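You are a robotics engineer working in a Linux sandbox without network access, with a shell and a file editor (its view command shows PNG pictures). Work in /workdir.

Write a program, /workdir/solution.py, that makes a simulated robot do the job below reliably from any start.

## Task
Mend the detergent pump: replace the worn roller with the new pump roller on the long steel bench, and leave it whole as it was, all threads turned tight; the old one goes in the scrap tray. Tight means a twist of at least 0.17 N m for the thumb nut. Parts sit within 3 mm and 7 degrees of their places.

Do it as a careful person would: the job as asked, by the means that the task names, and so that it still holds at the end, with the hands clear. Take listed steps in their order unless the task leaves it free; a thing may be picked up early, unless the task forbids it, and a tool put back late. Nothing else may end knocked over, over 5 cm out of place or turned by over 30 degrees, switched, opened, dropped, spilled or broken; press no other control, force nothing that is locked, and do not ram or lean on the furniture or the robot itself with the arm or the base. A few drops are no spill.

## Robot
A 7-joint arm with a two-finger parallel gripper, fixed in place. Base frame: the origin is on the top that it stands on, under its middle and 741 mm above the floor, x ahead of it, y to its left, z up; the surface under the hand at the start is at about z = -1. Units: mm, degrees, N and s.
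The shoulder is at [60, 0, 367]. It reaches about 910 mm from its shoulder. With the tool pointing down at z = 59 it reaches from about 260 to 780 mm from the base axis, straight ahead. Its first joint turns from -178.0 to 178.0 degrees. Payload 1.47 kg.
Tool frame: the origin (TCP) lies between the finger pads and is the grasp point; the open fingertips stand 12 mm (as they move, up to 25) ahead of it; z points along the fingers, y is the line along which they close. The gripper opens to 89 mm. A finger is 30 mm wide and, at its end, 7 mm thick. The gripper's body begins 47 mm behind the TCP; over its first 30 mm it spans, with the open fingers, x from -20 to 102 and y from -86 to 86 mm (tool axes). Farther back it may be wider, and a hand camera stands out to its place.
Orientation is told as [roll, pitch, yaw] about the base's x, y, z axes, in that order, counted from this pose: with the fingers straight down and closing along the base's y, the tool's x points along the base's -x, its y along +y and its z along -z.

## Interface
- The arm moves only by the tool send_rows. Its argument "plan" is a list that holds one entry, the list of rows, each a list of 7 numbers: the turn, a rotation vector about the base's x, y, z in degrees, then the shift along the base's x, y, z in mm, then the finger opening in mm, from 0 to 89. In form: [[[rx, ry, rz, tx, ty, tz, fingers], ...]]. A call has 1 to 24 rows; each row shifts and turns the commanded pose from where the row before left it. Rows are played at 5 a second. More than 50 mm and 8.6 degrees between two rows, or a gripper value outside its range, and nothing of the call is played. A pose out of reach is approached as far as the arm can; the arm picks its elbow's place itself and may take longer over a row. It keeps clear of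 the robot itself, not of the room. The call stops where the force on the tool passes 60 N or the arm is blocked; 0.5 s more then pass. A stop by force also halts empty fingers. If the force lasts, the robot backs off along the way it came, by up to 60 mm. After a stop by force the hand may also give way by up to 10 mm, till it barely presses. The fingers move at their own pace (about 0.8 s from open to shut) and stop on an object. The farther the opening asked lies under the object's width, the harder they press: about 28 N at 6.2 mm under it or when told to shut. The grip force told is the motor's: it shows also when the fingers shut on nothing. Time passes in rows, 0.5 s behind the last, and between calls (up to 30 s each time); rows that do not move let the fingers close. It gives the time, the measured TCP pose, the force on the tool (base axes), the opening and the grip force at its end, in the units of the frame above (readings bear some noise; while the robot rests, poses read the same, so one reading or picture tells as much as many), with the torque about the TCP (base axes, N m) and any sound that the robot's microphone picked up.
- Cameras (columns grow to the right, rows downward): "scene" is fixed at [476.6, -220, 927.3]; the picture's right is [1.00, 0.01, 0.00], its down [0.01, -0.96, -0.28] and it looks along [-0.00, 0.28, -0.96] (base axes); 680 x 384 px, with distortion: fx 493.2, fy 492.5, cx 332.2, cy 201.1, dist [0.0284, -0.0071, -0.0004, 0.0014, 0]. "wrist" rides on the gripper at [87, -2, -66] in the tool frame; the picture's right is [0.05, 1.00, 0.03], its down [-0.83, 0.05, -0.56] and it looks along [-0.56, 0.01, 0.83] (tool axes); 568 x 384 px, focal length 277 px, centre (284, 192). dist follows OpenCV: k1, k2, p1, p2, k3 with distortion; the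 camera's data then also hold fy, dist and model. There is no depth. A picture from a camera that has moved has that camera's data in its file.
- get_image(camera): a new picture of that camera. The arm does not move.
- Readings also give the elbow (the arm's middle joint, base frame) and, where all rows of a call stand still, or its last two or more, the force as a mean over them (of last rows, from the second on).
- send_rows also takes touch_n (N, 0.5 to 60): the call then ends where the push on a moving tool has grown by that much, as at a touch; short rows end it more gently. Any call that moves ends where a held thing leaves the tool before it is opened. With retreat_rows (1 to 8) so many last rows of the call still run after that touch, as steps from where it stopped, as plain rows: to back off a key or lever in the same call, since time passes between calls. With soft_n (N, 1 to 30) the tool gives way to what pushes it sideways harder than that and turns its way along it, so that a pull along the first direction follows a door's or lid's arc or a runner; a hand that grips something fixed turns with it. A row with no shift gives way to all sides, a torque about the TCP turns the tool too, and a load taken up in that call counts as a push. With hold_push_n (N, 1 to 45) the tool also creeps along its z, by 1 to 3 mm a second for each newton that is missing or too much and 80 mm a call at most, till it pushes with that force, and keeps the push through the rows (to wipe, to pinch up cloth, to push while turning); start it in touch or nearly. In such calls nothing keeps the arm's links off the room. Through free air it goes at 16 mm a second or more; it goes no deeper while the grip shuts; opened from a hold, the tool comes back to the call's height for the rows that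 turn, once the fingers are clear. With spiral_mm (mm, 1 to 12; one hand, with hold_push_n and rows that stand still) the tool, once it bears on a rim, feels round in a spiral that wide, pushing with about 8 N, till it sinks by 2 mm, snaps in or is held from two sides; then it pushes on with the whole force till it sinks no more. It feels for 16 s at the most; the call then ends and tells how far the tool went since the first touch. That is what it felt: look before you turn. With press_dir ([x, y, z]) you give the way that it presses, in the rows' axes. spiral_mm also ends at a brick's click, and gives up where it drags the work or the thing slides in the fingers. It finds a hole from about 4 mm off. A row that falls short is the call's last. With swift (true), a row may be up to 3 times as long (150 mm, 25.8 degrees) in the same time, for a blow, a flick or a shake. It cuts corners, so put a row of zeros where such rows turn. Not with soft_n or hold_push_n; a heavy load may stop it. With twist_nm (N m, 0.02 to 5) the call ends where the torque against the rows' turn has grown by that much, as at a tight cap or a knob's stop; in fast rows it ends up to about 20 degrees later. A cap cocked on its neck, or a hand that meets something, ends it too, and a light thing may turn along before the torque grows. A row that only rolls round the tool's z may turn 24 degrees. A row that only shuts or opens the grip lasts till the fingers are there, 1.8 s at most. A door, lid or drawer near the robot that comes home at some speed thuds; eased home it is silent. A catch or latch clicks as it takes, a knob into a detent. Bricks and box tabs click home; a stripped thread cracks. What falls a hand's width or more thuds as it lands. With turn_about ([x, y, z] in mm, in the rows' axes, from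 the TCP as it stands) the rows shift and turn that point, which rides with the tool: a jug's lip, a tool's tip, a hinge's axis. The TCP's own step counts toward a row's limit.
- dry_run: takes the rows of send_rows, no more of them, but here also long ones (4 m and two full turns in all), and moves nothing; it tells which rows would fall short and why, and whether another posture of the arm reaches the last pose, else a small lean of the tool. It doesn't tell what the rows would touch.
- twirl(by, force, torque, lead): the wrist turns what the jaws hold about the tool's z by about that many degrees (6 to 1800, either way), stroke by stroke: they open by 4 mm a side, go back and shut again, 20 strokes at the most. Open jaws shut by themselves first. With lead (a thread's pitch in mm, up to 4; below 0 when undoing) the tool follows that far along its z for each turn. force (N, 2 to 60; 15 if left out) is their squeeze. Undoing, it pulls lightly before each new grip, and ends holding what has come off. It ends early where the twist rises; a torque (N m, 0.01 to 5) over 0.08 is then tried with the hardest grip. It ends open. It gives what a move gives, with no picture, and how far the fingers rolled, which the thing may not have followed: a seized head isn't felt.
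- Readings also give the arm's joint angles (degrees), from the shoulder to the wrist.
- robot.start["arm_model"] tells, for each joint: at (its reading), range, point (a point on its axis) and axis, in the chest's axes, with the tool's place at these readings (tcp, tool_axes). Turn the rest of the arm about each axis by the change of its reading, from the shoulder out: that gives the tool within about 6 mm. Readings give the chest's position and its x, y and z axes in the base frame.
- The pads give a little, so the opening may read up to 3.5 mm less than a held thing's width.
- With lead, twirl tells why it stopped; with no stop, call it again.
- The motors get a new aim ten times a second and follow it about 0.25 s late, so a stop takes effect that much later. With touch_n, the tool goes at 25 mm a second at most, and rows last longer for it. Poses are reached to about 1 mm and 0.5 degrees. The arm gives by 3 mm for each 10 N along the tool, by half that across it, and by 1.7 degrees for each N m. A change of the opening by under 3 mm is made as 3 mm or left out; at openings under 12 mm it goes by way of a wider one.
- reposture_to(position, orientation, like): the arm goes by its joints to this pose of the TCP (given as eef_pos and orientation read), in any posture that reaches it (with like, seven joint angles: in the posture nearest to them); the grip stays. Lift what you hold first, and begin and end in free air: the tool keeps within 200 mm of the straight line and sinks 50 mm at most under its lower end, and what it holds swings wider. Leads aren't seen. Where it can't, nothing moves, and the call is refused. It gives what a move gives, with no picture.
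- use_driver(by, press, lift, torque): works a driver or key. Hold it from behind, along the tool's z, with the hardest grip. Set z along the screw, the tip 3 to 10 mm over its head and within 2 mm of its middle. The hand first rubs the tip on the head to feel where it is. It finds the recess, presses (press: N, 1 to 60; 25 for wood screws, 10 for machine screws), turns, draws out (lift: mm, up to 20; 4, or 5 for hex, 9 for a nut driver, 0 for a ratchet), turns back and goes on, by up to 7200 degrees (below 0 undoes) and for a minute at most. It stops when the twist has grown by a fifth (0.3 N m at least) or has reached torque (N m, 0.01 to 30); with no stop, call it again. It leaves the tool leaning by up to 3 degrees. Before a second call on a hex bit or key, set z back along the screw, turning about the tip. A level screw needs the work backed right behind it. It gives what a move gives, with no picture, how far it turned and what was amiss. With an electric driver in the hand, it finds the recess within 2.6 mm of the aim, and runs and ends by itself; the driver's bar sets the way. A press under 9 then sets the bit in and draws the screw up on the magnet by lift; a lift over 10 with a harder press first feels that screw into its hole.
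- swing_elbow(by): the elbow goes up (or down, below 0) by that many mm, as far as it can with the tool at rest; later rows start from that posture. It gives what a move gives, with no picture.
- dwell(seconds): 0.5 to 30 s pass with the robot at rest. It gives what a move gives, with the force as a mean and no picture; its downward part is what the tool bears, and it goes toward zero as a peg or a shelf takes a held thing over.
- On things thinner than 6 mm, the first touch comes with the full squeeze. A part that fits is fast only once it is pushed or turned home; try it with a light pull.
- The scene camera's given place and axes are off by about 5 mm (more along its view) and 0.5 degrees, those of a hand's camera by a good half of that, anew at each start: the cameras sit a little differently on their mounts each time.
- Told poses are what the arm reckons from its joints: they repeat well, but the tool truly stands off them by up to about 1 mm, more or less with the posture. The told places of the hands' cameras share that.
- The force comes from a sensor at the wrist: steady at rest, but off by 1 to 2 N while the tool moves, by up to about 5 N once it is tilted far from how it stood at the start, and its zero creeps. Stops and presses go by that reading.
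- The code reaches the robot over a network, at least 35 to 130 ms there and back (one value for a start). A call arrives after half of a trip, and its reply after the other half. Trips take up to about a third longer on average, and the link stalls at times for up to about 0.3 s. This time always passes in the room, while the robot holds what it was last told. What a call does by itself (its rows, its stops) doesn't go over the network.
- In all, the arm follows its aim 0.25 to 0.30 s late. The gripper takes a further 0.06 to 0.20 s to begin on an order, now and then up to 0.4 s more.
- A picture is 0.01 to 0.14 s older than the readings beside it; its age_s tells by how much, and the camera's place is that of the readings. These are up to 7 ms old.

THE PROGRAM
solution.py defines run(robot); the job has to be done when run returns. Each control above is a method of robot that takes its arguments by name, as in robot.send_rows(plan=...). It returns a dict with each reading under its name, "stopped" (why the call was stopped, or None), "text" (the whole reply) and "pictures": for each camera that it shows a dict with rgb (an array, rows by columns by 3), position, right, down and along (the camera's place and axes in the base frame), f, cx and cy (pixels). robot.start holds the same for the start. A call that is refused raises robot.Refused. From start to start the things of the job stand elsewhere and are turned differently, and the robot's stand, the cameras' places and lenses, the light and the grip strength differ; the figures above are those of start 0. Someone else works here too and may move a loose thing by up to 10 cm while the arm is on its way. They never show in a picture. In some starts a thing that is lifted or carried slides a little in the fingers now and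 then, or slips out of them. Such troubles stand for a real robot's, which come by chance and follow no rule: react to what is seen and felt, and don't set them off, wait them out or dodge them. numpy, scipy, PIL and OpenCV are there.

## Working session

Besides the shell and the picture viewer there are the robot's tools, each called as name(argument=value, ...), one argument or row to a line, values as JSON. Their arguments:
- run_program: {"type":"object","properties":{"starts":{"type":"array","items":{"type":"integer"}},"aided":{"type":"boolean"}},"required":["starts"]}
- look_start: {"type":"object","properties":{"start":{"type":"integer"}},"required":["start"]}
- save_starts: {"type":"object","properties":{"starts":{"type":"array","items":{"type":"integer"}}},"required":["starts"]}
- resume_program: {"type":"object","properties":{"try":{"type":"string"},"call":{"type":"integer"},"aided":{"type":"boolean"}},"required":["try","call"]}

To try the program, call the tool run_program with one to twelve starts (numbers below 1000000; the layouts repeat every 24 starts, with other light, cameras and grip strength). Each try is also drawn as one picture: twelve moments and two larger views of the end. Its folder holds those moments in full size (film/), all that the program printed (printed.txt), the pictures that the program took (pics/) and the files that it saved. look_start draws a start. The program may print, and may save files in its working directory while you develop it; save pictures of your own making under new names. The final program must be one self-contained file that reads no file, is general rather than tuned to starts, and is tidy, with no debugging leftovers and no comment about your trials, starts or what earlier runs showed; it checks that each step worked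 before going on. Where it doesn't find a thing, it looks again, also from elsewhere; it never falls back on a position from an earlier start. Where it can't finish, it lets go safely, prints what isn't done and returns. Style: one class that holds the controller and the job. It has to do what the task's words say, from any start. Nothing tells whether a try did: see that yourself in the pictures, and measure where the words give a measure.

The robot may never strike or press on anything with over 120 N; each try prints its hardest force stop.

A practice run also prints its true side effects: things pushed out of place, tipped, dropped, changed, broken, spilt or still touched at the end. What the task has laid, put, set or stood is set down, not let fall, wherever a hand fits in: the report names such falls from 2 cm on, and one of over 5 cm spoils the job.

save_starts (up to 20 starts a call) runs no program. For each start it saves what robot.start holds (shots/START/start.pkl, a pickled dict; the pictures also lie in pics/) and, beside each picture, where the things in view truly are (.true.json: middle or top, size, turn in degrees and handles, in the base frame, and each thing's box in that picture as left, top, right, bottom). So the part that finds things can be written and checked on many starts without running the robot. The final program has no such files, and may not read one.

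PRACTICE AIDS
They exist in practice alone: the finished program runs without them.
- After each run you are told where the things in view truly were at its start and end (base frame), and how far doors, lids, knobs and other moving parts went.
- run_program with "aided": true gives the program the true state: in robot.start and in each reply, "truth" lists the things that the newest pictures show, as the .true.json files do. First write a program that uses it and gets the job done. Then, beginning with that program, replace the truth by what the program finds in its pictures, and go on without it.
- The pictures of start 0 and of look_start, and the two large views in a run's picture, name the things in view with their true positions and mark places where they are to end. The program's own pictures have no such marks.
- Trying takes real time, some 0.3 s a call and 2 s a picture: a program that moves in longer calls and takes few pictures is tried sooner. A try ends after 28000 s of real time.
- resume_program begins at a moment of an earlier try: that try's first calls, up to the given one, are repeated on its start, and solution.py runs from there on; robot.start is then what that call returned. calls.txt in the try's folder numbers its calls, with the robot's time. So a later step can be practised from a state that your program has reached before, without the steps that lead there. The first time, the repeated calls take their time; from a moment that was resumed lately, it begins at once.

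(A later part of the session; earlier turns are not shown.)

run_program(
  starts=[48000,48001,48002,48003,48004,48005,48006,48007,48008,48009,48010,48011],
)

```text
start 48000: the program ran to its end; ended at 746 s after 496 calls; force stops 0; side effects: none; picture: runs/037_start48000/film.png
truly, at the start (base frame, mm): pump roller middle [280.0, 119.0, 10.0], turned 138.0 degrees; pump roller middle [493.0, 58.0, 56.0], turned -22.0 degrees; pump roller middle [487.0, 97.0, 56.0], turned -22.0 degrees; roller retainer middle [481.0, 81.0, 76.0], turned -22.0 degrees; pump cover middle [479.0, 76.0, 75.0], turned -22.0 degrees; thumb nut middle [424.0, 98.0, 102.0], turned 1.0 degrees; thumb nut middle [534.0, 54.0, 102.0], turned 7.0 degrees; worn roller middle [456.0, 73.0, 56.0], turned -22.0 degrees; scrap tray top [629.0, 10.0, 3.0], turned -10.0 degrees; pizza box left front ear middle [691.0, -191.0, 0.0], turned to 0.0 degrees (shut 90.0, open 0.0); scrap tray middle [629.0, 10.0, 13.0], turned -10.0 degrees; detergent pump middle [475.0, 66.0, 49.0], turned -22.0 degrees; pizza box left side middle [716.0, -85.0, 0.0], turned to 0.0 degrees (shut 90.0, open 0.0); pizza box wall top middle [786.0, -236.0, 0.0], turned to 0.0 degrees (shut 90.0, open 0.0); pizza box inner wall middle [781.0, -257.0, 0.0], turned to 0.0 degrees (shut 90.0, open 0.0); pizza box front wall middle [791.0, -214.0, 0.0], turned to -0.0 degrees (shut 90.0, open 0.0)
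truly, at the end (base frame, mm): pump roller middle [455.0, 72.0, 56.0], turned 138.0 degrees; pump roller middle [492.0, 57.0, 56.0], turned -22.0 degrees; pump roller middle [487.0, 96.0, 56.0], turned -22.0 degrees; roller retainer middle [480.0, 80.0, 76.0], turned -21.0 degrees; pump cover middle [478.0, 75.0, 75.0], turned -22.0 degrees; thumb nut middle [423.0, 97.0, 101.0], turned -100.0 degrees; thumb nut middle [533.0, 54.0, 101.0], turned -68.0 degrees; worn roller middle [630.0, 9.0, 14.0], turned 0.0 degrees; scrap tray top [629.0, 10.0, 3.0], turned -10.0 degrees; detergent pump middle [474.0, 66.0, 49.0], turned -22.0 degrees; scrap tray middle [629.0, 10.0, 13.0], turned -10.0 degrees; leaflet middle [541.0, 307.0, 131.0], turned -14.0 degrees; pizza box left back ear middle [742.0, 20.0, 0.0], turned to 0.0 degrees (shut 90.0, open 0.0); pizza box left side middle [716.0, -85.0, 0.0], turned to 0.0 degrees (shut 90.0, open 0.0); pizza box left lid wing middle [775.0, 121.0, 0.0], turned to 0.0 degrees (shut 90.0, open 0.0); pizza box left front ear middle [691.0, -191.0, 0.0], turned to 0.0 degrees (shut 90.0, open 0.0)
truly, parts that move: pizza box left front ear turns from 90 (shut) to 0 (open) degrees: 0 at the start, 0 to 0 on the way, 0 at the end; pizza box left side turns from 90 (shut) to 0 (open) degrees: 0 at the start, 0 to 0 on the way, 0 at the end; pizza box wall top turns from 90 (shut) to 0 (open) degrees: 0 at the start, 0 to 0 on the way, 0 at the end; pizza box inner wall turns from 90 (shut) to 0 (open) degrees: 0 at the start, 0 to 0 on the way, 0 at the end; pizza box front wall turns from 90 (shut) to 0 (open) degrees: -0 at the start, -0 to -0 on the way, -0 at the end; pizza box left back ear turns from 90 (shut) to 0 (open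) degrees: 0 at the start, 0 to 0 on the way, 0 at the end; pizza box left lid wing turns from 90 (shut) to 0 (open) degrees: 0 at the start, 0 to 0 on the way, 0 at the end; pizza box lid turns from 90 (shut) to 0 (open) degrees: 0 at the start, 0 to 0 on the way, 0 at the end

start 48001: the program ran to its end; ended at 798 s after 512 calls; force stops 0; side effects: none; picture: runs/037_start48001/film.png
truly, at the start (base frame, mm): pump roller middle [451.0, 343.0, 52.0], turned 28.0 degrees; pump roller middle [485.0, 362.0, 52.0], turned 28.0 degrees; pump roller middle [640.0, 342.0, 7.0], turned 160.0 degrees; roller retainer middle [460.0, 367.0, 71.0], turned 28.0 degrees; pump cover middle [463.0, 362.0, 70.0], turned 28.0 degrees; thumb nut middle [412.0, 335.0, 97.0], turned -47.0 degrees; thumb nut middle [514.0, 390.0, 96.0], turned 28.0 degrees; worn roller middle [452.0, 382.0, 52.0], turned 28.0 degrees; scrap tray top [607.0, 445.0, 0.0], turned 23.0 degrees; dish soap bottle middle [287.0, 208.0, 126.0], turned -96.0 degrees; carbon cartridge middle [477.0, 110.0, 109.0], turned 97.0 degrees; detergent pump middle [468.0, 353.0, 45.0], turned 28.0 degrees; leaflet middle [426.0, 571.0, 129.0], turned 13.0 degrees; pivot pin middle [204.0, 429.0, 2.0], turned -75.0 degrees; draw lever middle [175.0, 333.0, 28.0], turned -2.0 degrees; scrap tray middle [607.0, 445.0, 10.0], turned 23.0 degrees
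truly, at the end (base frame, mm): pump roller middle [452.0, 343.0, 52.0], turned 23.0 degrees; pump roller middle [486.0, 361.0, 52.0], turned 25.0 degrees; pump roller middle [454.0, 381.0, 52.0], turned 166.0 degrees; roller retainer middle [461.0, 366.0, 71.0], turned 28.0 degrees; pump cover middle [464.0, 362.0, 70.0], turned 28.0 degrees; thumb nut middle [413.0, 334.0, 96.0], turned 40.0 degrees; thumb nut middle [515.0, 389.0, 96.0], turned -31.0 degrees; worn roller middle [609.0, 445.0, 11.0], turned 33.0 degrees; scrap tray top [607.0, 445.0, 0.0], turned 23.0 degrees; detergent pump middle [469.0, 353.0, 45.0], turned 28.0 degrees; leaflet middle [426.0, 571.0, 129.0], turned 13.0 degrees; scrap tray middle [607.0, 445.0, 10.0], turned 23.0 degrees; carbon cartridge middle [477.0, 110.0, 109.0], turned 97.0 degrees; dish soap bottle middle [287.0, 208.0, 126.0], turned -96.0 degrees; pizza box left back ear middle [735.0, 406.0, -2.0], turned to 0.0 degrees (shut 90.0, open 0.0); pizza box left lid wing middle [719.0, 512.0, -2.0], turned to 0.0 degrees (shut 90.0, open 0.0)
truly, parts that move: pizza box left back ear turns from 90 (shut) to 0 (open) degrees: 0 at the start, 0 to 0 on the way, 0 at the end; pizza box left side turns from 90 (shut) to 0 (open) degrees: 0 at the start, 0 to 0 on the way, 0 at the end; pizza box left front ear turns from 90 (shut) to 0 (open) degrees: 0 at the start, 0 to 0 on the way, 0 at the end; pizza box left lid wing turns from 90 (shut) to 0 (open) degrees: 0 at the start, 0 to 0 on the way, 0 at the end; pizza box front wall turns from 90 (shut) to 0 (open) degrees: -0 at the start, -0 to -0 on the way, -0 at the end; pizza box lid turns from 90 (shut) to 0 (open) degrees: 0 at the start, 0 to 0 on the way, 0 at the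 end; pizza box back wall turns from 90 (shut) to 0 (open) degrees: -0 at the start, -0 to -0 on the way, -0 at the end

start 48002: the program ran to its end; ended at 778 s after 514 calls; force stops 0; side effects: none; picture: runs/037_start48002/film.png
truly, at the start (base frame, mm): pump roller middle [247.0, -476.0, 58.0], turned -73.0 degrees; pump roller middle [259.0, -515.0, 58.0], turned -73.0 degrees; pump roller middle [194.0, -405.0, 10.0], turned 38.0 degrees; roller retainer middle [270.0, -490.0, 78.0], turned -73.0 degrees; pump cover middle [264.0, -492.0, 77.0], turned -73.0 degrees; thumb nut middle [246.0, -433.0, 105.0], turned 148.0 degrees; thumb nut middle [282.0, -551.0, 104.0], turned -73.0 degrees; worn roller middle [287.0, -485.0, 58.0], turned -73.0 degrees; scrap tray top [239.0, -670.0, 2.0], turned -90.0 degrees; tumbler middle [36.0, -590.0, 44.0], turned 105.0 degrees
truly, at the end (base frame, mm): pump roller middle [244.0, -475.0, 58.0], turned -75.0 degrees; pump roller middle [256.0, -515.0, 58.0], turned -74.0 degrees; pump roller middle [285.0, -484.0, 58.0], turned 54.0 degrees; roller retainer middle [267.0, -489.0, 78.0], turned -74.0 degrees; pump cover middle [262.0, -491.0, 77.0], turned -74.0 degrees; thumb nut middle [245.0, -433.0, 104.0], turned -92.0 degrees; thumb nut middle [279.0, -550.0, 104.0], turned -55.0 degrees; worn roller middle [240.0, -670.0, 14.0], turned -86.0 degrees; scrap tray top [239.0, -670.0, 2.0], turned -90.0 degrees; detergent pump middle [251.0, -494.0, 50.0], turned -74.0 degrees; leaflet middle [474.0, -490.0, 131.0], turned -85.0 degrees; scrap tray middle [239.0, -670.0, 12.0], turned -90.0 degrees; tumbler middle [36.0, -590.0, 44.0], turned 105.0 degrees; pizza box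 left back ear middle [264.0, -771.0, 0.0], turned to 0.0 degrees (shut 90.0, open 0.0); pizza box left lid wing middle [371.0, -771.0, 0.0], turned to 0.0 degrees (shut 90.0, open 0.0); pizza box left side middle [157.0, -779.0, 0.0], turned to 0.0 degrees (shut 90.0, open 0.0)
truly, parts that move: pizza box left side turns from 90 (shut) to 0 (open) degrees: 0 at the start, 0 to 0 on the way, 0 at the end; pizza box left back ear turns from 90 (shut) to 0 (open) degrees: 0 at the start, 0 to 0 on the way, 0 at the end; pizza box left front ear turns from 90 (shut) to 0 (open) degrees: 0 at the start, 0 to 0 on the way, 0 at the end; pizza box left lid wing turns from 90 (shut) to 0 (open) degrees: 0 at the start, 0 to 0 on the way, 0 at the end; pizza box lid turns from 90 (shut) to 0 (open) degrees: 0 at the start, 0 to 0 on the way, 0 at the end; pizza box back wall turns from 90 (shut) to 0 (open) degrees: -0 at the start, -0 to -0 on the way, -0 at the end

start 48003: the program ran to its end; ended at 162 s after 177 calls; force stops 0; side effects: none; picture: runs/037_start48003/film.png
truly, at the start (base frame, mm): pump roller middle [154.0, 572.0, 57.0], turned 46.0 degrees; pump roller middle [240.0, 428.0, 10.0], turned 179.0 degrees; pump roller middle [143.0, 612.0, 57.0], turned 46.0 degrees; roller retainer middle [156.0, 599.0, 78.0], turned 46.0 degrees; pump cover middle [160.0, 595.0, 77.0], turned 46.0 degrees; thumb nut middle [117.0, 551.0, 105.0], turned -94.0 degrees; thumb nut middle [203.0, 639.0, 105.0], turned 108.0 degrees; worn roller middle [183.0, 602.0, 57.0], turned 46.0 degrees; scrap tray top [246.0, 731.0, 2.0], turned -171.0 degrees; pivot pin middle [-41.0, 442.0, 4.0], turned -35.0 degrees; draw lever middle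 [5.0, 342.0, 30.0], turned 40.0 degrees; draw lever middle [-79.0, 413.0, 30.0], turned 50.0 degrees; detergent pump middle [168.0, 588.0, 50.0], turned 46.0 degrees; leaflet middle [-3.0, 707.0, 130.0], turned 55.0 degrees; draw lever middle [-149.0, 444.0, 30.0], turned 55.0 degrees; drip tray middle [-37.0, 222.0, 8.0], turned 50.0 degrees
truly, at the end (base frame, mm): pump roller middle [154.0, 572.0, 57.0], turned 46.0 degrees; pump roller middle [240.0, 428.0, 10.0], turned 179.0 degrees; pump roller middle [143.0, 612.0, 57.0], turned 46.0 degrees; roller retainer middle [156.0, 599.0, 78.0], turned 46.0 degrees; pump cover middle [160.0, 595.0, 77.0], turned 46.0 degrees; thumb nut middle [117.0, 551.0, 105.0], turned -94.0 degrees; thumb nut middle [203.0, 639.0, 105.0], turned 108.0 degrees; worn roller middle [183.0, 602.0, 57.0], turned 46.0 degrees; scrap tray top [246.0, 731.0, 2.0], turned -171.0 degrees; detergent pump middle [168.0, 588.0, 50.0], turned 46.0 degrees; leaflet middle [-3.0, 707.0, 130.0], turned 55.0 degrees; scrap tray middle [246.0, 731.0, 12.0], turned -171.0 degrees; pivot pin middle [-41.0, 442.0, 4.0], turned -35.0 degrees; pizza box left side middle [426.0, 728.0, -1.0], turned to 0.0 degrees (shut 90.0, open 0.0); pizza box left back ear middle [338.0, 790.0, -1.0], turned to 0.0 degrees (shut 90.0, open 0.0); draw lever middle [5.0, 342.0, 30.0], turned 40.0 degrees
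truly, parts that move: pizza box left back ear turns from 90 (shut) to 0 (open) degrees: 0 at the start, 0 to 0 on the way, 0 at the end; pizza box left lid wing turns from 90 (shut) to 0 (open) degrees: 0 at the start, 0 to 0 on the way, 0 at the end; pizza box left side turns from 90 (shut) to 0 (open) degrees: 0 at the start, 0 to 0 on the way, 0 at the end; pizza box left front ear turns from 90 (shut) to 0 (open) degrees: 0 at the start, 0 to 0 on the way, 0 at the end
Stopped, as the pictures of the pump do not agree. Not done: find the pump, take off the first thumb nut, take off the second thumb nut, take off the cover, take off the retainer, find the worn roller, put the worn roller in the scrap tray, fit the new roller, refit the retainer, refit the cover, fasten the second thumb nut, fasten the first thumb nut.

start 48004: the program ran to its end; ended at 16 s after 19 calls; force stops 0; side effects: none; picture: runs/037_start48004/film.png
truly, at the start (base frame, mm): pump roller middle [107.0, 446.0, 49.0], turned 73.0 degrees; pump roller middle [54.0, 285.0, 4.0], turned 69.0 degrees; pump roller middle [80.0, 474.0, 49.0], turned 73.0 degrees; roller retainer middle [96.0, 470.0, 68.0], turned 73.0 degrees; pump cover middle [102.0, 468.0, 67.0], turned 73.0 degrees; thumb nut middle [85.0, 413.0, 92.0], turned 73.0 degrees; thumb nut middle [118.0, 523.0, 94.0], turned -76.0 degrees; worn roller middle [118.0, 483.0, 49.0], turned 73.0 degrees; scrap tray top [147.0, 603.0, -3.0], turned -127.0 degrees; draw lever middle [-268.0, 328.0, 25.0], turned 69.0 degrees; leaflet middle [-464.0, 298.0, 125.0], turned 56.0 degrees; leaflet middle [-98.0, 595.0, 125.0], turned 56.0 degrees; draw lever middle [-188.0, 280.0, 25.0], turned 64.0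 degrees; ice cream tap middle [-260.0, 162.0, 57.0], turned 62.0 degrees; pivot pin middle [-131.0, 328.0, 0.0], turned -34.0 degrees; draw lever middle [-114.0, 234.0, 25.0], turned 47.0 degrees
truly, at the end (base frame, mm): pump roller middle [107.0, 446.0, 49.0], turned 73.0 degrees; pump roller middle [54.0, 285.0, 4.0], turned 69.0 degrees; pump roller middle [80.0, 474.0, 49.0], turned 73.0 degrees; roller retainer middle [96.0, 470.0, 68.0], turned 73.0 degrees; pump cover middle [102.0, 468.0, 67.0], turned 73.0 degrees; thumb nut middle [85.0, 413.0, 92.0], turned 73.0 degrees; thumb nut middle [118.0, 523.0, 94.0], turned -76.0 degrees; worn roller middle [118.0, 483.0, 49.0], turned 73.0 degrees; scrap tray top [147.0, 603.0, -3.0], turned -127.0 degrees; draw lever middle [-268.0, 328.0, 25.0], turned 69.0 degrees; leaflet middle [-464.0, 298.0, 125.0], turned 56.0 degrees; leaflet middle [-98.0, 595.0, 125.0], turned 56.0 degrees; draw lever middle [-188.0, 280.0, 25.0], turned 64.0 degrees; ice cream tap middle [-260.0, 162.0, 57.0], turned 62.0 degrees; pivot pin middle [-131.0, 328.0, 0.0], turned -34.0 degrees; draw lever middle [-114.0, 234.0, 25.0], turned 47.0 degrees
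Stopped, as it found no way there; nothing moved. Not done: find the pump, take off the first thumb nut, take off the second thumb nut, take off the cover, take off the retainer, find the worn roller, put the worn roller in the scrap tray, fit the new roller, refit the retainer, refit the cover, fasten the second thumb nut, fasten the first thumb nut.
The hand is not clear, as it found no way there; nothing moved.

start 48005: the program ran to its end; ended at 849 s after 551 calls; force stops 0; side effects: none; picture: runs/037_start48005/film.png
truly, at the start (base frame, mm): pump roller middle [299.0, -552.0, 51.0], turned -73.0 degrees; pump roller middle [311.0, -591.0, 51.0], turned -73.0 degrees; pump roller middle [236.0, -408.0, 3.0], turned 74.0 degrees; roller retainer middle [322.0, -566.0, 71.0], turned -73.0 degrees; pump cover middle [316.0, -568.0, 70.0], turned -73.0 degrees; thumb nut middle [299.0, -509.0, 99.0], turned -128.0 degrees; thumb nut middle [334.0, -627.0, 98.0], turned -73.0 degrees; scrap tray top [261.0, -721.0, -5.0], turned -96.0 degrees; leaflet middle [556.0, -57.0, 124.0], turned -78.0 degrees; ice cream tap middle [306.0, -110.0, 55.0], turned -78.0 degrees; draw lever middle [428.0, -225.0, 23.0], turned -54.0 degrees; draw lever middle [361.0, -245.0, 23.0], turned -59.0 degrees; draw lever middle [268.0, -272.0, 23.0], turned -78.0 degrees; pivot pin middle [327.0, -312.0, -2.0], turned -171.0 degrees; drip tray middle [166.0, -140.0, 1.0], turned -78.0 degrees
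truly, at the end (base frame, mm): pump roller middle [299.0, -552.0, 51.0], turned -74.0 degrees; pump roller middle [310.0, -592.0, 51.0], turned -74.0 degrees; pump roller middle [339.0, -562.0, 51.0], turned 173.0 degrees; roller retainer middle [322.0, -567.0, 71.0], turned -74.0 degrees; pump cover middle [316.0, -569.0, 70.0], turned -74.0 degrees; thumb nut middle [299.0, -509.0, 98.0], turned 159.0 degrees; thumb nut middle [334.0, -628.0, 98.0], turned -87.0 degrees; worn roller middle [262.0, -722.0, 7.0], turned -85.0 degrees; scrap tray top [261.0, -721.0, -5.0], turned -96.0 degrees; detergent pump middle [306.0, -572.0, 43.0], turned -74.0 degrees; leaflet middle [513.0, -526.0, 124.0], turned -78.0 degrees; scrap tray middle [261.0, -721.0, 5.0], turned -96.0 degrees; dish soap bottle middle [34.0, -595.0, 121.0], turned -59.0 degrees; kitchen roll middle [45.0, -432.0, 106.0], turned -136.0 degrees; pizza box left back ear middle [341.0, -831.0, -7.0], turned to 0.0 degrees (shut 90.0, open 0.0); pizza box left lid wing middle [447.0, -817.0, -7.0], turned to 0.0 degrees (shut 90.0, open 0.0)
truly, parts that move: pizza box left back ear turns from 90 (shut) to 0 (open) degrees: 0 at the start, 0 to 0 on the way, 0 at the end; pizza box left lid wing turns from 90 (shut) to 0 (open) degrees: 0 at the start, 0 to 0 on the way, 0 at the end; pizza box left side turns from 90 (shut) to 0 (open) degrees: 0 at the start, 0 to 0 on the way, 0 at the end; pizza box left front ear turns from 90 (shut) to 0 (open) degrees: 0 at the start, 0 to 0 on the way, 0 at the end; pizza box back wall turns from 90 (shut) to 0 (open) degrees: -0 at the start, -0 to -0 on the way, -0 at the end

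start 48006: the program ran to its end; ended at 743 s after 480 calls; force stops 0; side effects: none; picture: runs/037_start48006/film.png
truly, at the start (base frame, mm): pump roller middle [290.0, -369.0, 52.0], turned -83.0 degrees; pump roller middle [384.0, -244.0, 5.0], turned 171.0 degrees; pump roller middle [328.0, -385.0, 52.0], turned -83.0 degrees; roller retainer middle [310.0, -387.0, 72.0], turned -83.0 degrees; pump cover middle [304.0, -388.0, 71.0], turned -83.0 degrees; thumb nut middle [297.0, -327.0, 99.0], turned 74.0 degrees; thumb nut middle [312.0, -448.0, 100.0], turned 32.0 degrees; worn roller middle [295.0, -409.0, 52.0], turned -83.0 degrees; scrap tray top [399.0, -538.0, -2.0], turned -79.0 degrees; draw lever middle [420.0, -72.0, 26.0], turned -89.0 degrees; draw lever middle [327.0, -95.0, 26.0], turned -87.0 degrees; pivot pin middle [369.0, -138.0, 1.0], turned -169.0 degrees; draw lever middle [455.0, -29.0, 26.0], turned -125.0 degrees; leaflet middle [533.0, -351.0, 126.0], turned -79.0 degrees; ice cream tap middle [343.0, 106.0, 59.0], turned -75.0 degrees; detergent pump middle [294.0, -389.0, 45.0], turned -83.0 degrees
truly, at the end (base frame, mm): pump roller middle [290.0, -368.0, 52.0], turned -83.0 degrees; pump roller middle [295.0, -409.0, 52.0], turned -109.0 degrees; pump roller middle [327.0, -384.0, 52.0], turned -83.0 degrees; roller retainer middle [310.0, -387.0, 72.0], turned -83.0 degrees; pump cover middle [305.0, -387.0, 71.0], turned -83.0 degrees; thumb nut middle [297.0, -327.0, 98.0], turned -83.0 degrees; thumb nut middle [311.0, -447.0, 98.0], turned -4.0 degrees; worn roller middle [399.0, -538.0, 9.0], turned -59.0 degrees; scrap tray top [399.0, -538.0, -2.0], turned -79.0 degrees; detergent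 pump middle [293.0, -388.0, 45.0], turned -83.0 degrees; leaflet middle [533.0, -351.0, 126.0], turned -79.0 degrees; scrap tray middle [399.0, -538.0, 8.0], turned -79.0 degrees; pizza box left back ear middle [355.0, -652.0, -5.0], turned to 0.0 degrees (shut 90.0, open 0.0); pizza box left side middle [249.0, -672.0, -5.0], turned to 0.0 degrees (shut 90.0, open 0.0); pizza box left lid wing middle [461.0, -641.0, -5.0], turned to 0.0 degrees (shut 90.0, open 0.0); pivot pin middle [369.0, -138.0, 1.0], turned -169.0 degrees
truly, parts that move: pizza box left back ear turns from 90 (shut) to 0 (open) degrees: 0 at the start, 0 to 0 on the way, 0 at the end; pizza box left side turns from 90 (shut) to 0 (open) degrees: 0 at the start, 0 to 0 on the way, 0 at the end; pizza box left front ear turns from 90 (shut) to 0 (open) degrees: 0 at the start, 0 to 0 on the way, 0 at the end; pizza box left lid wing turns from 90 (shut) to 0 (open) degrees: 0 at the start, 0 to 0 on the way, 0 at the end; pizza box front wall turns from 90 (shut) to 0 (open) degrees: -0 at the start, -0 to -0 on the way, -0 at the end; pizza box lid turns from 90 (shut) to 0 (open) degrees: 0 at the start, 0 to 0 on the way, 0 at the end; pizza box back wall turns from 90 (shut) to 0 (open) degrees: -0 at the start, -0 to -0 on the way, -0 at the end

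start 48007: the program ran to its end; ended at 779 s after 518 calls; force stops 0; side effects: none; picture: runs/037_start48007/film.png
truly, at the start (base frame, mm): pump roller middle [516.0, -336.0, 49.0], turned -65.0 degrees; pump roller middle [288.0, -305.0, 3.0], turned 138.0 degrees; pump roller middle [556.0, -340.0, 49.0], turned -65.0 degrees; roller retainer middle [540.0, -347.0, 69.0], turned -65.0 degrees; pump cover middle [535.0, -350.0, 68.0], turned -65.0 degrees; thumb nut middle [509.0, -295.0, 96.0], turned 138.0 degrees; thumb nut middle [560.0, -404.0, 96.0], turned -168.0 degrees; worn roller middle [533.0, -373.0, 49.0], turned -65.0 degrees; scrap tray top [624.0, -483.0, -5.0], turned 54.0 degrees
truly, at the end (base frame, mm): pump roller middle [513.0, -338.0, 49.0], turned -59.0 degrees; pump roller middle [530.0, -374.0, 49.0], turned 117.0 degrees; pump roller middle [553.0, -341.0, 49.0], turned -64.0 degrees; roller retainer middle [538.0, -348.0, 69.0], turned -65.0 degrees; pump cover middle [531.0, -350.0, 68.0], turned -65.0 degrees; thumb nut middle [507.0, -296.0, 95.0], turned -82.0 degrees; thumb nut middle [557.0, -405.0, 95.0], turned -25.0 degrees; worn roller middle [629.0, -487.0, 7.0], turned -42.0 degrees; scrap tray top [624.0, -483.0, -5.0], turned 54.0 degrees; detergent pump middle [522.0, -355.0, 42.0], turned -65.0 degrees; scrap tray middle [624.0, -483.0, 5.0], turned 54.0 degrees; leaflet middle [712.0, -210.0, 124.0], turned -49.0 degrees; pizza box left back ear middle [711.0, -560.0, -8.0], turned to 0.0 degrees (shut 90.0, open 0.0); pizza box left side middle [630.0, -631.0, -8.0], turned to 0.0 degrees (shut 90.0, open 0.0); pizza box left lid wing middle [797.0, -497.0, -8.0], turned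 to 0.0 degrees (shut 90.0, open 0.0); pivot pin middle [470.0, -104.0, -2.0], turned -137.0 degrees
truly, parts that move: pizza box left back ear turns from 90 (shut) to 0 (open) degrees: 0 at the start, 0 to 0 on the way, 0 at the end; pizza box left side turns from 90 (shut) to 0 (open) degrees: 0 at the start, 0 to 0 on the way, 0 at the end; pizza box left lid wing turns from 90 (shut) to 0 (open) degrees: 0 at the start, 0 to 0 on the way, 0 at the end; pizza box left front ear turns from 90 (shut) to 0 (open) degrees: 0 at the start, 0 to 0 on the way, 0 at the end; pizza box front wall turns from 90 (shut) to 0 (open) degrees: -0 at the start, -0 to -0 on the way, -0 at the end; pizza box back wall turns from 90 (shut) to 0 (open) degrees: -0 at the start, -0 to -0 on the way, -0 at the end

start 48008: the program ran to its end; ended at 760 s after 505 calls; force stops 0; side effects: none; picture: runs/037_start48008/film.png
truly, at the start (base frame, mm): pump roller middle [285.0, -291.0, 5.0], turned 54.0 degrees; pump roller middle [480.0, -339.0, 52.0], turned -61.0 degrees; pump roller middle [502.0, -304.0, 52.0], turned -61.0 degrees; roller retainer middle [486.0, -313.0, 73.0], turned -61.0 degrees; pump cover middle [481.0, -315.0, 72.0], turned -61.0 degrees; thumb nut middle [451.0, -262.0, 99.0], turned 178.0 degrees; thumb nut middle [511.0, -369.0, 99.0], turned -61.0 degrees; worn roller middle [461.0, -303.0, 52.0], turned -61.0 degrees; scrap tray top [632.0, -400.0, -3.0], turned 128.0 degrees; detergent pump middle [471.0, -321.0, 45.0], turned -61.0 degrees
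truly, at the end (base frame, mm): pump roller middle [460.0, -303.0, 52.0], turned 53.0 degrees; pump roller middle [480.0, -339.0, 52.0], turned -61.0 degrees; pump roller middle [501.0, -304.0, 52.0], turned -61.0 degrees; roller retainer middle [486.0, -313.0, 73.0], turned -61.0 degrees; pump cover middle [481.0, -315.0, 72.0], turned -61.0 degrees; thumb nut middle [451.0, -262.0, 99.0], turned -69.0 degrees; thumb nut middle [510.0, -369.0, 99.0], turned -38.0 degrees; worn roller middle [631.0, -401.0, 9.0], turned -46.0 degrees; scrap tray top [632.0, -400.0, -3.0], turned 128.0 degrees; detergent pump middle [471.0, -321.0, 45.0], turned -61.0 degrees; scrap tray middle [632.0, -400.0, 7.0], turned 128.0 degrees; leaflet middle [682.0, -173.0, 126.0], turned -54.0 degrees; pizza box left back ear middle [648.0, -527.0, -5.0], turned to 0.0 degrees (shut 90.0, open 0.0); pizza box left side middle [562.0, -591.0, -5.0], turned to 0.0 degrees (shut 90.0, open 0.0); pizza box left lid wing middle [739.0, -471.0, -5.0], turned to 0.0 degrees (shut 90.0, open 0.0)
truly, parts that move: pizza box left back ear turns from 90 (shut) to 0 (open) degrees: 0 at the start, 0 to 0 on the way, 0 at the end; pizza box left side turns from 90 (shut) to 0 (open) degrees: 0 at the start, 0 to 0 on the way, 0 at the end; pizza box left front ear turns from 90 (shut) to 0 (open) degrees: 0 at the start, 0 to 0 on the way, 0 at the end; pizza box left lid wing turns from 90 (shut) to 0 (open) degrees: 0 at the start, 0 to 0 on the way, 0 at the end; pizza box back wall turns from 90 (shut) to 0 (open) degrees: -0 at the start, -0 to -0 on the way, -0 at the end; pizza box lid turns from 90 (shut) to 0 (open) degrees: 0 at the start, 0 to 0 on the way, 0 at the end

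start 48009: the program ran to its end; ended at 839 s after 525 calls; force stops 0; side effects: none; picture: runs/037_start48009/film.png
truly, at the start (base frame, mm): pump roller middle [112.0, 618.0, 58.0], turned 56.0 degrees; pump roller middle [61.0, 716.0, 11.0], turned 156.0 degrees; pump roller middle [93.0, 655.0, 58.0], turned 56.0 degrees; roller retainer middle [108.0, 645.0, 79.0], turned 56.0 degrees; pump cover middle [113.0, 642.0, 78.0], turned 56.0 degrees; thumb nut middle [79.0, 590.0, 105.0], turned 56.0 degrees; thumb nut middle [147.0, 693.0, 107.0], turned 169.0 degrees; worn roller middle [135.0, 652.0, 58.0], turned 56.0 degrees; scrap tray top [234.0, 766.0, 3.0], turned 69.0 degrees; detergent pump middle [122.0, 636.0, 51.0], turned 56.0 degrees; draw lever middle [-40.0, 396.0, 31.0], turned 55.0 degrees
truly, at the end (base frame, mm): pump roller middle [112.0, 618.0, 58.0], turned 56.0 degrees; pump roller middle [135.0, 653.0, 58.0], turned 66.0 degrees; pump roller middle [94.0, 655.0, 58.0], turned 56.0 degrees; roller retainer middle [109.0, 646.0, 79.0], turned 56.0 degrees; pump cover middle [114.0, 642.0, 78.0], turned 56.0 degrees; thumb nut middle [79.0, 590.0, 105.0], turned 70.0 degrees; thumb nut middle [148.0, 693.0, 105.0], turned 143.0 degrees; worn roller middle [241.0, 786.0, 15.0], turned 72.0 degrees; scrap tray top [234.0, 767.0, 3.0], turned 69.0 degrees; detergent pump middle [123.0, 636.0, 51.0], turned 56.0 degrees; leaflet middle [-69.0, 763.0, 131.0], turned 59.0 degrees; scrap tray middle [234.0, 767.0, 13.0], turned 69.0 degrees; pizza box left back ear middle [265.0, 868.0, 0.0], turned to 0.0 degrees (shut 90.0, open 0.0); pizza box left side middle [357.0, 812.0, 0.0], turned to 0.0 degrees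 (shut 90.0, open 0.0); pivot pin middle [-90.0, 495.0, 5.0], turned -31.0 degrees; pizza box left lid wing middle [178.0, 931.0, 0.0], turned to 0.0 degrees (shut 90.0, open 0.0)
truly, parts that move: pizza box left back ear turns from 90 (shut) to 0 (open) degrees: 0 at the start, 0 to 0 on the way, 0 at the end; pizza box left lid wing turns from 90 (shut) to 0 (open) degrees: 0 at the start, 0 to 0 on the way, 0 at the end; pizza box left side turns from 90 (shut) to 0 (open) degrees: 0 at the start, 0 to 0 on the way, 0 at the end; pizza box left front ear turns from 90 (shut) to 0 (open) degrees: 0 at the start, 0 to 0 on the way, 0 at the end; pizza box back wall turns from 90 (shut) to 0 (open) degrees: -0 at the start, -0 to -0 on the way, -0 at the end

start 48010: the program ran to its end; ended at 804 s after 513 calls; force stops 0; side effects: none; picture: runs/037_start48010/film.png
truly, at the start (base frame, mm): pump roller middle [212.0, 457.0, 50.0], turned 50.0 degrees; pump roller middle [114.0, 370.0, 2.0], turned -103.0 degrees; pump roller middle [198.0, 496.0, 50.0], turned 50.0 degrees; roller retainer middle [211.0, 485.0, 70.0], turned 50.0 degrees; pump cover middle [216.0, 481.0, 69.0], turned 50.0 degrees; thumb nut middle [177.0, 434.0, 98.0], turned -33.0 degrees; thumb nut middle [255.0, 528.0, 98.0], turned 34.0 degrees; worn roller middle [238.0, 489.0, 50.0], turned 50.0 degrees; scrap tray top [262.0, 625.0, -6.0], turned 71.0 degrees; leaflet middle [30.0, 644.0, 123.0], turned 47.0 degrees; detergent pump middle [224.0, 474.0, 42.0], turned 50.0 degrees; pivot pin middle [-31.0, 375.0, -3.0], turned -40.0 degrees; draw lever middle [-94.0, 367.0, 22.0], turned 66.0 degrees; carbon cartridge middle [298.0, 283.0, 103.0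], turned -17.0 degrees; draw lever middle [-15.0, 291.0, 22.0], turned 77.0 degrees; draw lever middle [-170.0, 419.0, 22.0], turned 25.0 degrees
truly, at the end (base frame, mm): pump roller middle [213.0, 459.0, 50.0], turned 50.0 degrees; pump roller middle [239.0, 490.0, 50.0], turned -73.0 degrees; pump roller middle [199.0, 498.0, 50.0], turned 50.0 degrees; roller retainer middle [212.0, 486.0, 70.0], turned 50.0 degrees; pump cover middle [217.0, 482.0, 69.0], turned 50.0 degrees; thumb nut middle [177.0, 435.0, 96.0], turned -34.0 degrees; thumb nut middle [256.0, 529.0, 96.0], turned 43.0 degrees; worn roller middle [263.0, 624.0, 6.0], turned 72.0 degrees; scrap tray top [262.0, 625.0, -6.0], turned 71.0 degrees; detergent pump middle [225.0, 475.0, 42.0], turned 50.0 degrees; carbon cartridge middle [298.0, 283.0, 103.0], turned -17.0 degrees; scrap tray middle [262.0, 625.0, 4.0], turned 71.0 degrees; leaflet middle [30.0, 644.0, 123.0], turned 47.0 degrees; pizza box left back ear middle [378.0, 680.0, -8.0], turned to 0.0 degrees (shut 90.0, open 0.0); pizza box left side middle [457.0, 608.0, -8.0], turned to 0.0 degrees (shut 90.0, open 0.0); pizza box left lid wing middle [306.0, 759.0, -8.0], turned to 0.0 degrees (shut 90.0, open 0.0)
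truly, parts that move: pizza box left back ear turns from 90 (shut) to 0 (open) degrees: 0 at the start, 0 to 0 on the way, 0 at the end; pizza box left side turns from 90 (shut) to 0 (open) degrees: 0 at the start, 0 to 0 on the way, 0 at the end; pizza box left front ear turns from 90 (shut) to 0 (open) degrees: 0 at the start, 0 to 0 on the way, 0 at the end; pizza box left lid wing turns from 90 (shut) to 0 (open) degrees: 0 at the start, 0 to 0 on the way, 0 at the end; pizza box back wall turns from 90 (shut) to 0 (open) degrees: -0 at the start, -0 to -0 on the way, -0 at the end

start 48011: the program ran to its end; ended at 810 s after 520 calls; force stops 0; side effects: none; picture: runs/037_start48011/film.png
truly, at the start (base frame, mm): pump roller middle [259.0, 375.0, 50.0], turned 48.0 degrees; pump roller middle [351.0, 316.0, 5.0], turned -171.0 degrees; pump roller middle [247.0, 412.0, 50.0], turned 48.0 degrees; roller retainer middle [259.0, 401.0, 69.0], turned 48.0 degrees; pump cover middle [264.0, 397.0, 69.0], turned 48.0 degrees; thumb nut middle [224.0, 354.0, 96.0], turned -59.0 degrees; thumb nut middle [303.0, 441.0, 96.0], turned 88.0 degrees; worn roller middle [285.0, 404.0, 50.0], turned 48.0 degrees; scrap tray top [399.0, 496.0, -2.0], turned 45.0 degrees; leaflet middle [154.0, 606.0, 126.0], turned 34.0 degrees; detergent pump middle [271.0, 390.0, 43.0], turned 48.0 degrees; pivot pin middle [25.0, 365.0, 0.0], turned -60.0 degrees; draw lever middle [-39.0, 337.0, 26.0], turned 60.0 degrees; draw lever middle [-67.0, 435.0, 26.0], turned 33.0 degrees; draw lever middle [-18.0, 266.0, 26.0], turned 12.0 degrees; soda crystals tub middle [316.0, 160.0, 49.0], turned -98.0 degrees
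truly, at the end (base frame, mm): pump roller middle [258.0, 375.0, 50.0], turned 49.0 degrees; pump roller middle [284.0, 405.0, 50.0], turned -82.0 degrees; pump roller middle [246.0, 412.0, 50.0], turned 50.0 degrees; roller retainer middle [258.0, 402.0, 69.0], turned 49.0 degrees; pump cover middle [263.0, 399.0, 69.0], turned 49.0 degrees; thumb nut middle [224.0, 354.0, 94.0], turned 95.0 degrees; thumb nut middle [301.0, 442.0, 94.0], turned -8.0 degrees; worn roller middle [400.0, 497.0, 9.0], turned 45.0 degrees; scrap tray top [399.0, 496.0, -2.0], turned 45.0 degrees; detergent pump middle [270.0, 391.0, 43.0], turned 49.0 degrees; leaflet middle [154.0, 606.0, 126.0], turned 34.0 degrees; scrap tray middle [399.0, 496.0, 8.0], turned 45.0 degrees; soda crystals tub middle [316.0, 160.0, 49.0], turned -98.0 degrees; tumbler middle [528.0, 300.0, 40.0], turned -15.0 degrees; pizza box left back ear middle [501.0, 563.0, -5.0], turned to 0.0 degrees (shut 90.0, open 0.0); pizza box left lid wing middle [449.0, 656.0, -5.0], turned to 0.0 degrees (shut 90.0, open 0.0)
truly, parts that move: pizza box left back ear turns from 90 (shut) to 0 (open) degrees: 0 at the start, 0 to 0 on the way, 0 at the end; pizza box left side turns from 90 (shut) to 0 (open) degrees: 0 at the start, 0 to 0 on the way, 0 at the end; pizza box left front ear turns from 90 (shut) to 0 (open) degrees: 0 at the start, 0 to 0 on the way, 0 at the end; pizza box left lid wing turns from 90 (shut) to 0 (open) degrees: 0 at the start, 0 to 0 on the way, 0 at the end; pizza box back wall turns from 90 (shut) to 0 (open) degrees: -0 at the start, -0 to -0 on the way, -0 at the end
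```

```bash
cd /workdir && md5sum solution.py && ls dev && wc -l dev/p*.py && cat dev/p6_arm.py
```

```text
79fb0e136c022ccb78643ffd56b9fee6  solution.py
a.png
b.png
base.py
covers.pkl
crop.py
drops.sh
ed.py
final.py
geo.py
lay.py
lay2.py
log.py
m0.png
m1.png
m2.png
m3.png
mk.sh
mont.py
off.py
p0_head.py
p1_camera.py
p2_edges.py
p3_models.py
p4_find.py
p5_map.py
p6_arm.py
p7_pump.py
p8_room.py
p9_job.py
t1.py
t_find.py
t_geo.py
t_geo2.py
t_map.py
t_mod.py
t_nut.py
t_scene.py
test_drop.py
test_wall.py
tr.sh
v0.py
world.py
   51 dev/p0_head.py
  124 dev/p1_camera.py
  140 dev/p2_edges.py
  172 dev/p3_models.py
   69 dev/p4_find.py
   53 dev/p5_map.py
  179 dev/p6_arm.py
  113 dev/p7_pump.py
  171 dev/p8_room.py
  594 dev/p9_job.py
 1666 total


class PumpRepair:
    """The arm's controller and the job."""

    def __init__(self, robot):
        self.robot = robot
        self.reading = robot.start
        self.aim, self.aim_axes = self.position, self.axes
        self.jaws = float(robot.start["opening"])
        self.fix, self.tare = np.zeros(6), np.zeros(3)
        self.origin, self.yaw, self.scale = None, 0.0, 1.0
        self.grid = self.relief = self.room = self.tray = self.held = None
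        self.first_views = []
        self.offset, self.tilt, self.twist = np.zeros(3), 0.0, 0.0
        self.nuts, self.cover, self.retainer = [make_nut(STUD_X), make_nut(-STUD_X)], make_cover(), make_retainer()
        self.worn, self.new = make_roller("worn roller", "brown"), make_roller("new roller", "white")
        self.new.where = "lost"
        self.parts = [self.cover, self.retainer, *self.nuts, self.worn, self.new]

    # ------------------------------------------------------------ readings and motion

    @property
    def position(self):
        return np.array(self.reading["eef_pos"], float)

    @property
    def axes(self):
        return Rot.from_euler("xyz", self.reading["orientation"], degrees=True).as_matrix() @ FINGERS_DOWN

    @property
    def heading(self):
        return bearing(self.aim_axes[:, 1]) + 90

    @property
    def lean(self):
        return float(np.degrees(np.arcsin(self.aim_axes[2, 0])))

    def easy_heading(self, place):
        """The heading at which the last joint would be in the middle of its range there."""
        return self.heading + self.reading["joint angles"][6] + wrap(azimuth(place) - azimuth(self.position))

    def turn_to(self, place, heading):
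        """The turn to that heading which keeps the last joint within its range."""
        easy = self.easy_heading(place)
        return easy + wrap(heading - easy) - self.heading

    def play(self, rows, **options):
        """Plays rows of (turn, shift, opening) and tells why they were stopped, if they were."""
        rows = np.array(rows, float)
        rows[:, :6] = np.diff(np.round(np.cumsum(rows[:, :6], 0), 1), axis=0, prepend=0)
        for part in np.array_split(rows, (len(rows) + 23) // 24):
            self.reading = self.robot.send_rows(plan=[part.tolist()], **options)
            self.jaws = float(part[-1, 6])
            travel = part[:, 3:6].sum(0)
            trace(self, part, options)
            if self.reading["stopped"] or "hold_push_n" in options:
                if "touch_n" in options and not part[:, :3].any():
                    self.aim = self.aim + unit(travel) * (unit(travel) @ (self.position - self.aim))
                else:
                    self.aim, self.aim_axes = self.position, self.axes
                return self.reading["stopped"]
            self.aim = self.aim + travel
            for turn in part[:, :3]:
                self.aim_axes = rotation(turn) @ self.aim_axes
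            if "touch_n" in options and np.linalg.norm(self.position - self.aim) > 12:
                self.aim, self.aim_axes = self.position, self.axes
                raise RuntimeError("the arm did not get where it should")
        return None

    def rest(self, count=1, opening=None):
        return [[0, 0, 0, 0, 0, 0, self.jaws if opening is None else opening]] * count

    def line(self, shift, step):
        count = max(1, int(np.ceil(np.linalg.norm(shift) / step)))
        return [[0, 0, 0, *(np.asarray(shift) / count), self.jaws]] * count

    def roll(self, angle, rise=0.0, step=23.5):
        """Rows that roll the tool about its own axis, anticlockwise from above."""
        count = max(1, int(np.ceil(abs(angle) / step)))
        back = -self.aim_axes[:, 2]
        return [[*(back * angle / count), *(back * rise / count), self.jaws]] * count

    def go(self, place=None, heading=None, lean=None, step=35.0):
        """Moves through free air in a straight line, and once more if that ends off the mark."""
        place = self.aim if place is None else np.array(place, float)
        heading = self.heading if heading is None else heading
        goal = tool_axes(heading, self.lean if lean is None else lean)
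        for _ in range(2):
            turn, shift = self.turn_to(place, heading), place - self.aim
            tip = Rot.from_matrix((rz(turn) @ self.aim_axes).T @ goal).as_rotvec(degrees=True)
            count = 1 + int(max(np.linalg.norm(shift) / step, np.hypot(turn, np.linalg.norm(tip)) / 8.0))
            stages = [rz(turn * t) @ self.aim_axes @ rotation(tip * t) for t in np.linspace(0, 1, count + 1)]
            stopped = self.play([[*Rot.from_matrix(b @ a.T).as_rotvec(degrees=True), *(shift / count), self.jaws]
                                 for a, b in zip(stages, stages[1:])])
            if stopped:
                raise RuntimeError(f"a move was {stopped}")
            if np.linalg.norm(self.position - place) > 2.5:
                self.play(self.rest(2))
            if np.linalg.norm(self.position - place) <= 2.5:
                return
            self.aim, self.aim_axes = self.position, self.axes
        if np.linalg.norm(self.position - place) > 6:
            raise RuntimeError("the arm did not get where it should")

    def rise(self, height, stretch=10.0):
        """Goes straight up, drawing in and righting the tool as far as the reach calls for that."""
        above = np.array([*self.aim[:2], height])
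        if height > self.aim[2] + 1:
            place = above if reaches(above, self.heading, self.lean, stretch) else within_reach(above)
            self.go(place, lean=self.lean if reaches(place, self.heading, self.lean, stretch) else 0.0)

    def raise_elbow(self):
        """Brings the arm back into an upright plane if its elbow has swung aside."""
        _, shoulder, swivel, elbow, _, wrist, roll = self.reading["joint angles"]
        if abs(swivel) > 40:
            self.reading = self.robot.reposture_to(
                position=self.reading["eef_pos"], orientation=self.reading["orientation"],
                like=[azimuth(self.position), shoulder, 0.0, elbow, 0.0, wrist, roll])
            self.aim, self.aim_axes = self.position, self.axes
            trace(self, None, None)
            log('REPOSTURE', swivel, self.reading["joint angles"])

    def fly(self, place, heading, height=HIGH):
        """Goes round the base above everything on the bench, as near to the place as is easy."""
        goal = within_reach(np.array([*place[:2], height]))
        self.rise(HIGH, 1.0)
        self.raise_elbow()
        start, swing = azimuth(self.aim), azimuth(goal) - azimuth(self.aim)
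        radii = apart(self.aim, SHOULDER), apart(goal, SHOULDER)
        legs = int(abs(swing) // 35) + 1 + (abs(start) > WIDEST_SWING + 1)
        for leg in range(1, legs):
            radius = np.interp(leg, (0, legs), radii)
            self.go(SHOULDER + rz(start + swing * leg / legs) @ [radius, 0, height - SHOULDER[2]],
                    self.heading + swing / legs, step=48.0)
        self.go(goal, heading, 0.0, step=48.0)

    def approach(self, point, target, heights, touch=6.0):
        """Brings a point of the tool down over a target in legs that each undo the last one's error."""
        for height in heights:
            shift = target + height * UP - (self.position + self.axes @ point)
            if self.play(self.line(shift, 5.0), touch_n=touch):
                raise RuntimeError("something is in the way")
        self.tare = self.reading["wrist_force"]

    def lower(self, depth, touch=3.0, step=1.2):
        """Goes down until something bears the tool; true if it does."""
        return bool(self.play(self.line(-depth * UP, step), touch_n=touch))

    def tug(self, height):
        """Pulls up lightly; true if something holds the tool back."""
        for _ in range(3):
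            start = self.position[2]
            if not self.play(self.line(height * UP, 0.7), touch_n=3.0):
                break
            if self.position[2] < start + 0.5:
                return True
        return False

    def feel_in(self):
        """Presses down and feels round for a hole, then gives way to whatever force is left."""
        self.play(self.rest(2), hold_push_n=6.0, spiral_mm=4.0, press_dir=[0, 0, -1])
        for _ in range(4):
            force = np.subtract(self.reading["wrist_force"], self.tare)
            if np.linalg.norm(force) > 2.5:
                self.play(self.line(0.5 * force, 3.0))
                self.aim = self.position

    def look(self):
        self.play(self.rest())
        reply = self.robot.get_image(camera="wrist")
        trace(self, None, None)
        log_truth(self, reply)
        fingers = self.position + finger_blocks(self.reading["opening"]) @ self.axes.T
        return hide(make_view(reply["pictures"]["wrist"], self.fix), fingers)

    def overview(self):
        trace(self, None, None)
        return make_view(self.robot.get_image(camera="scene")["pictures"]["scene"])
```

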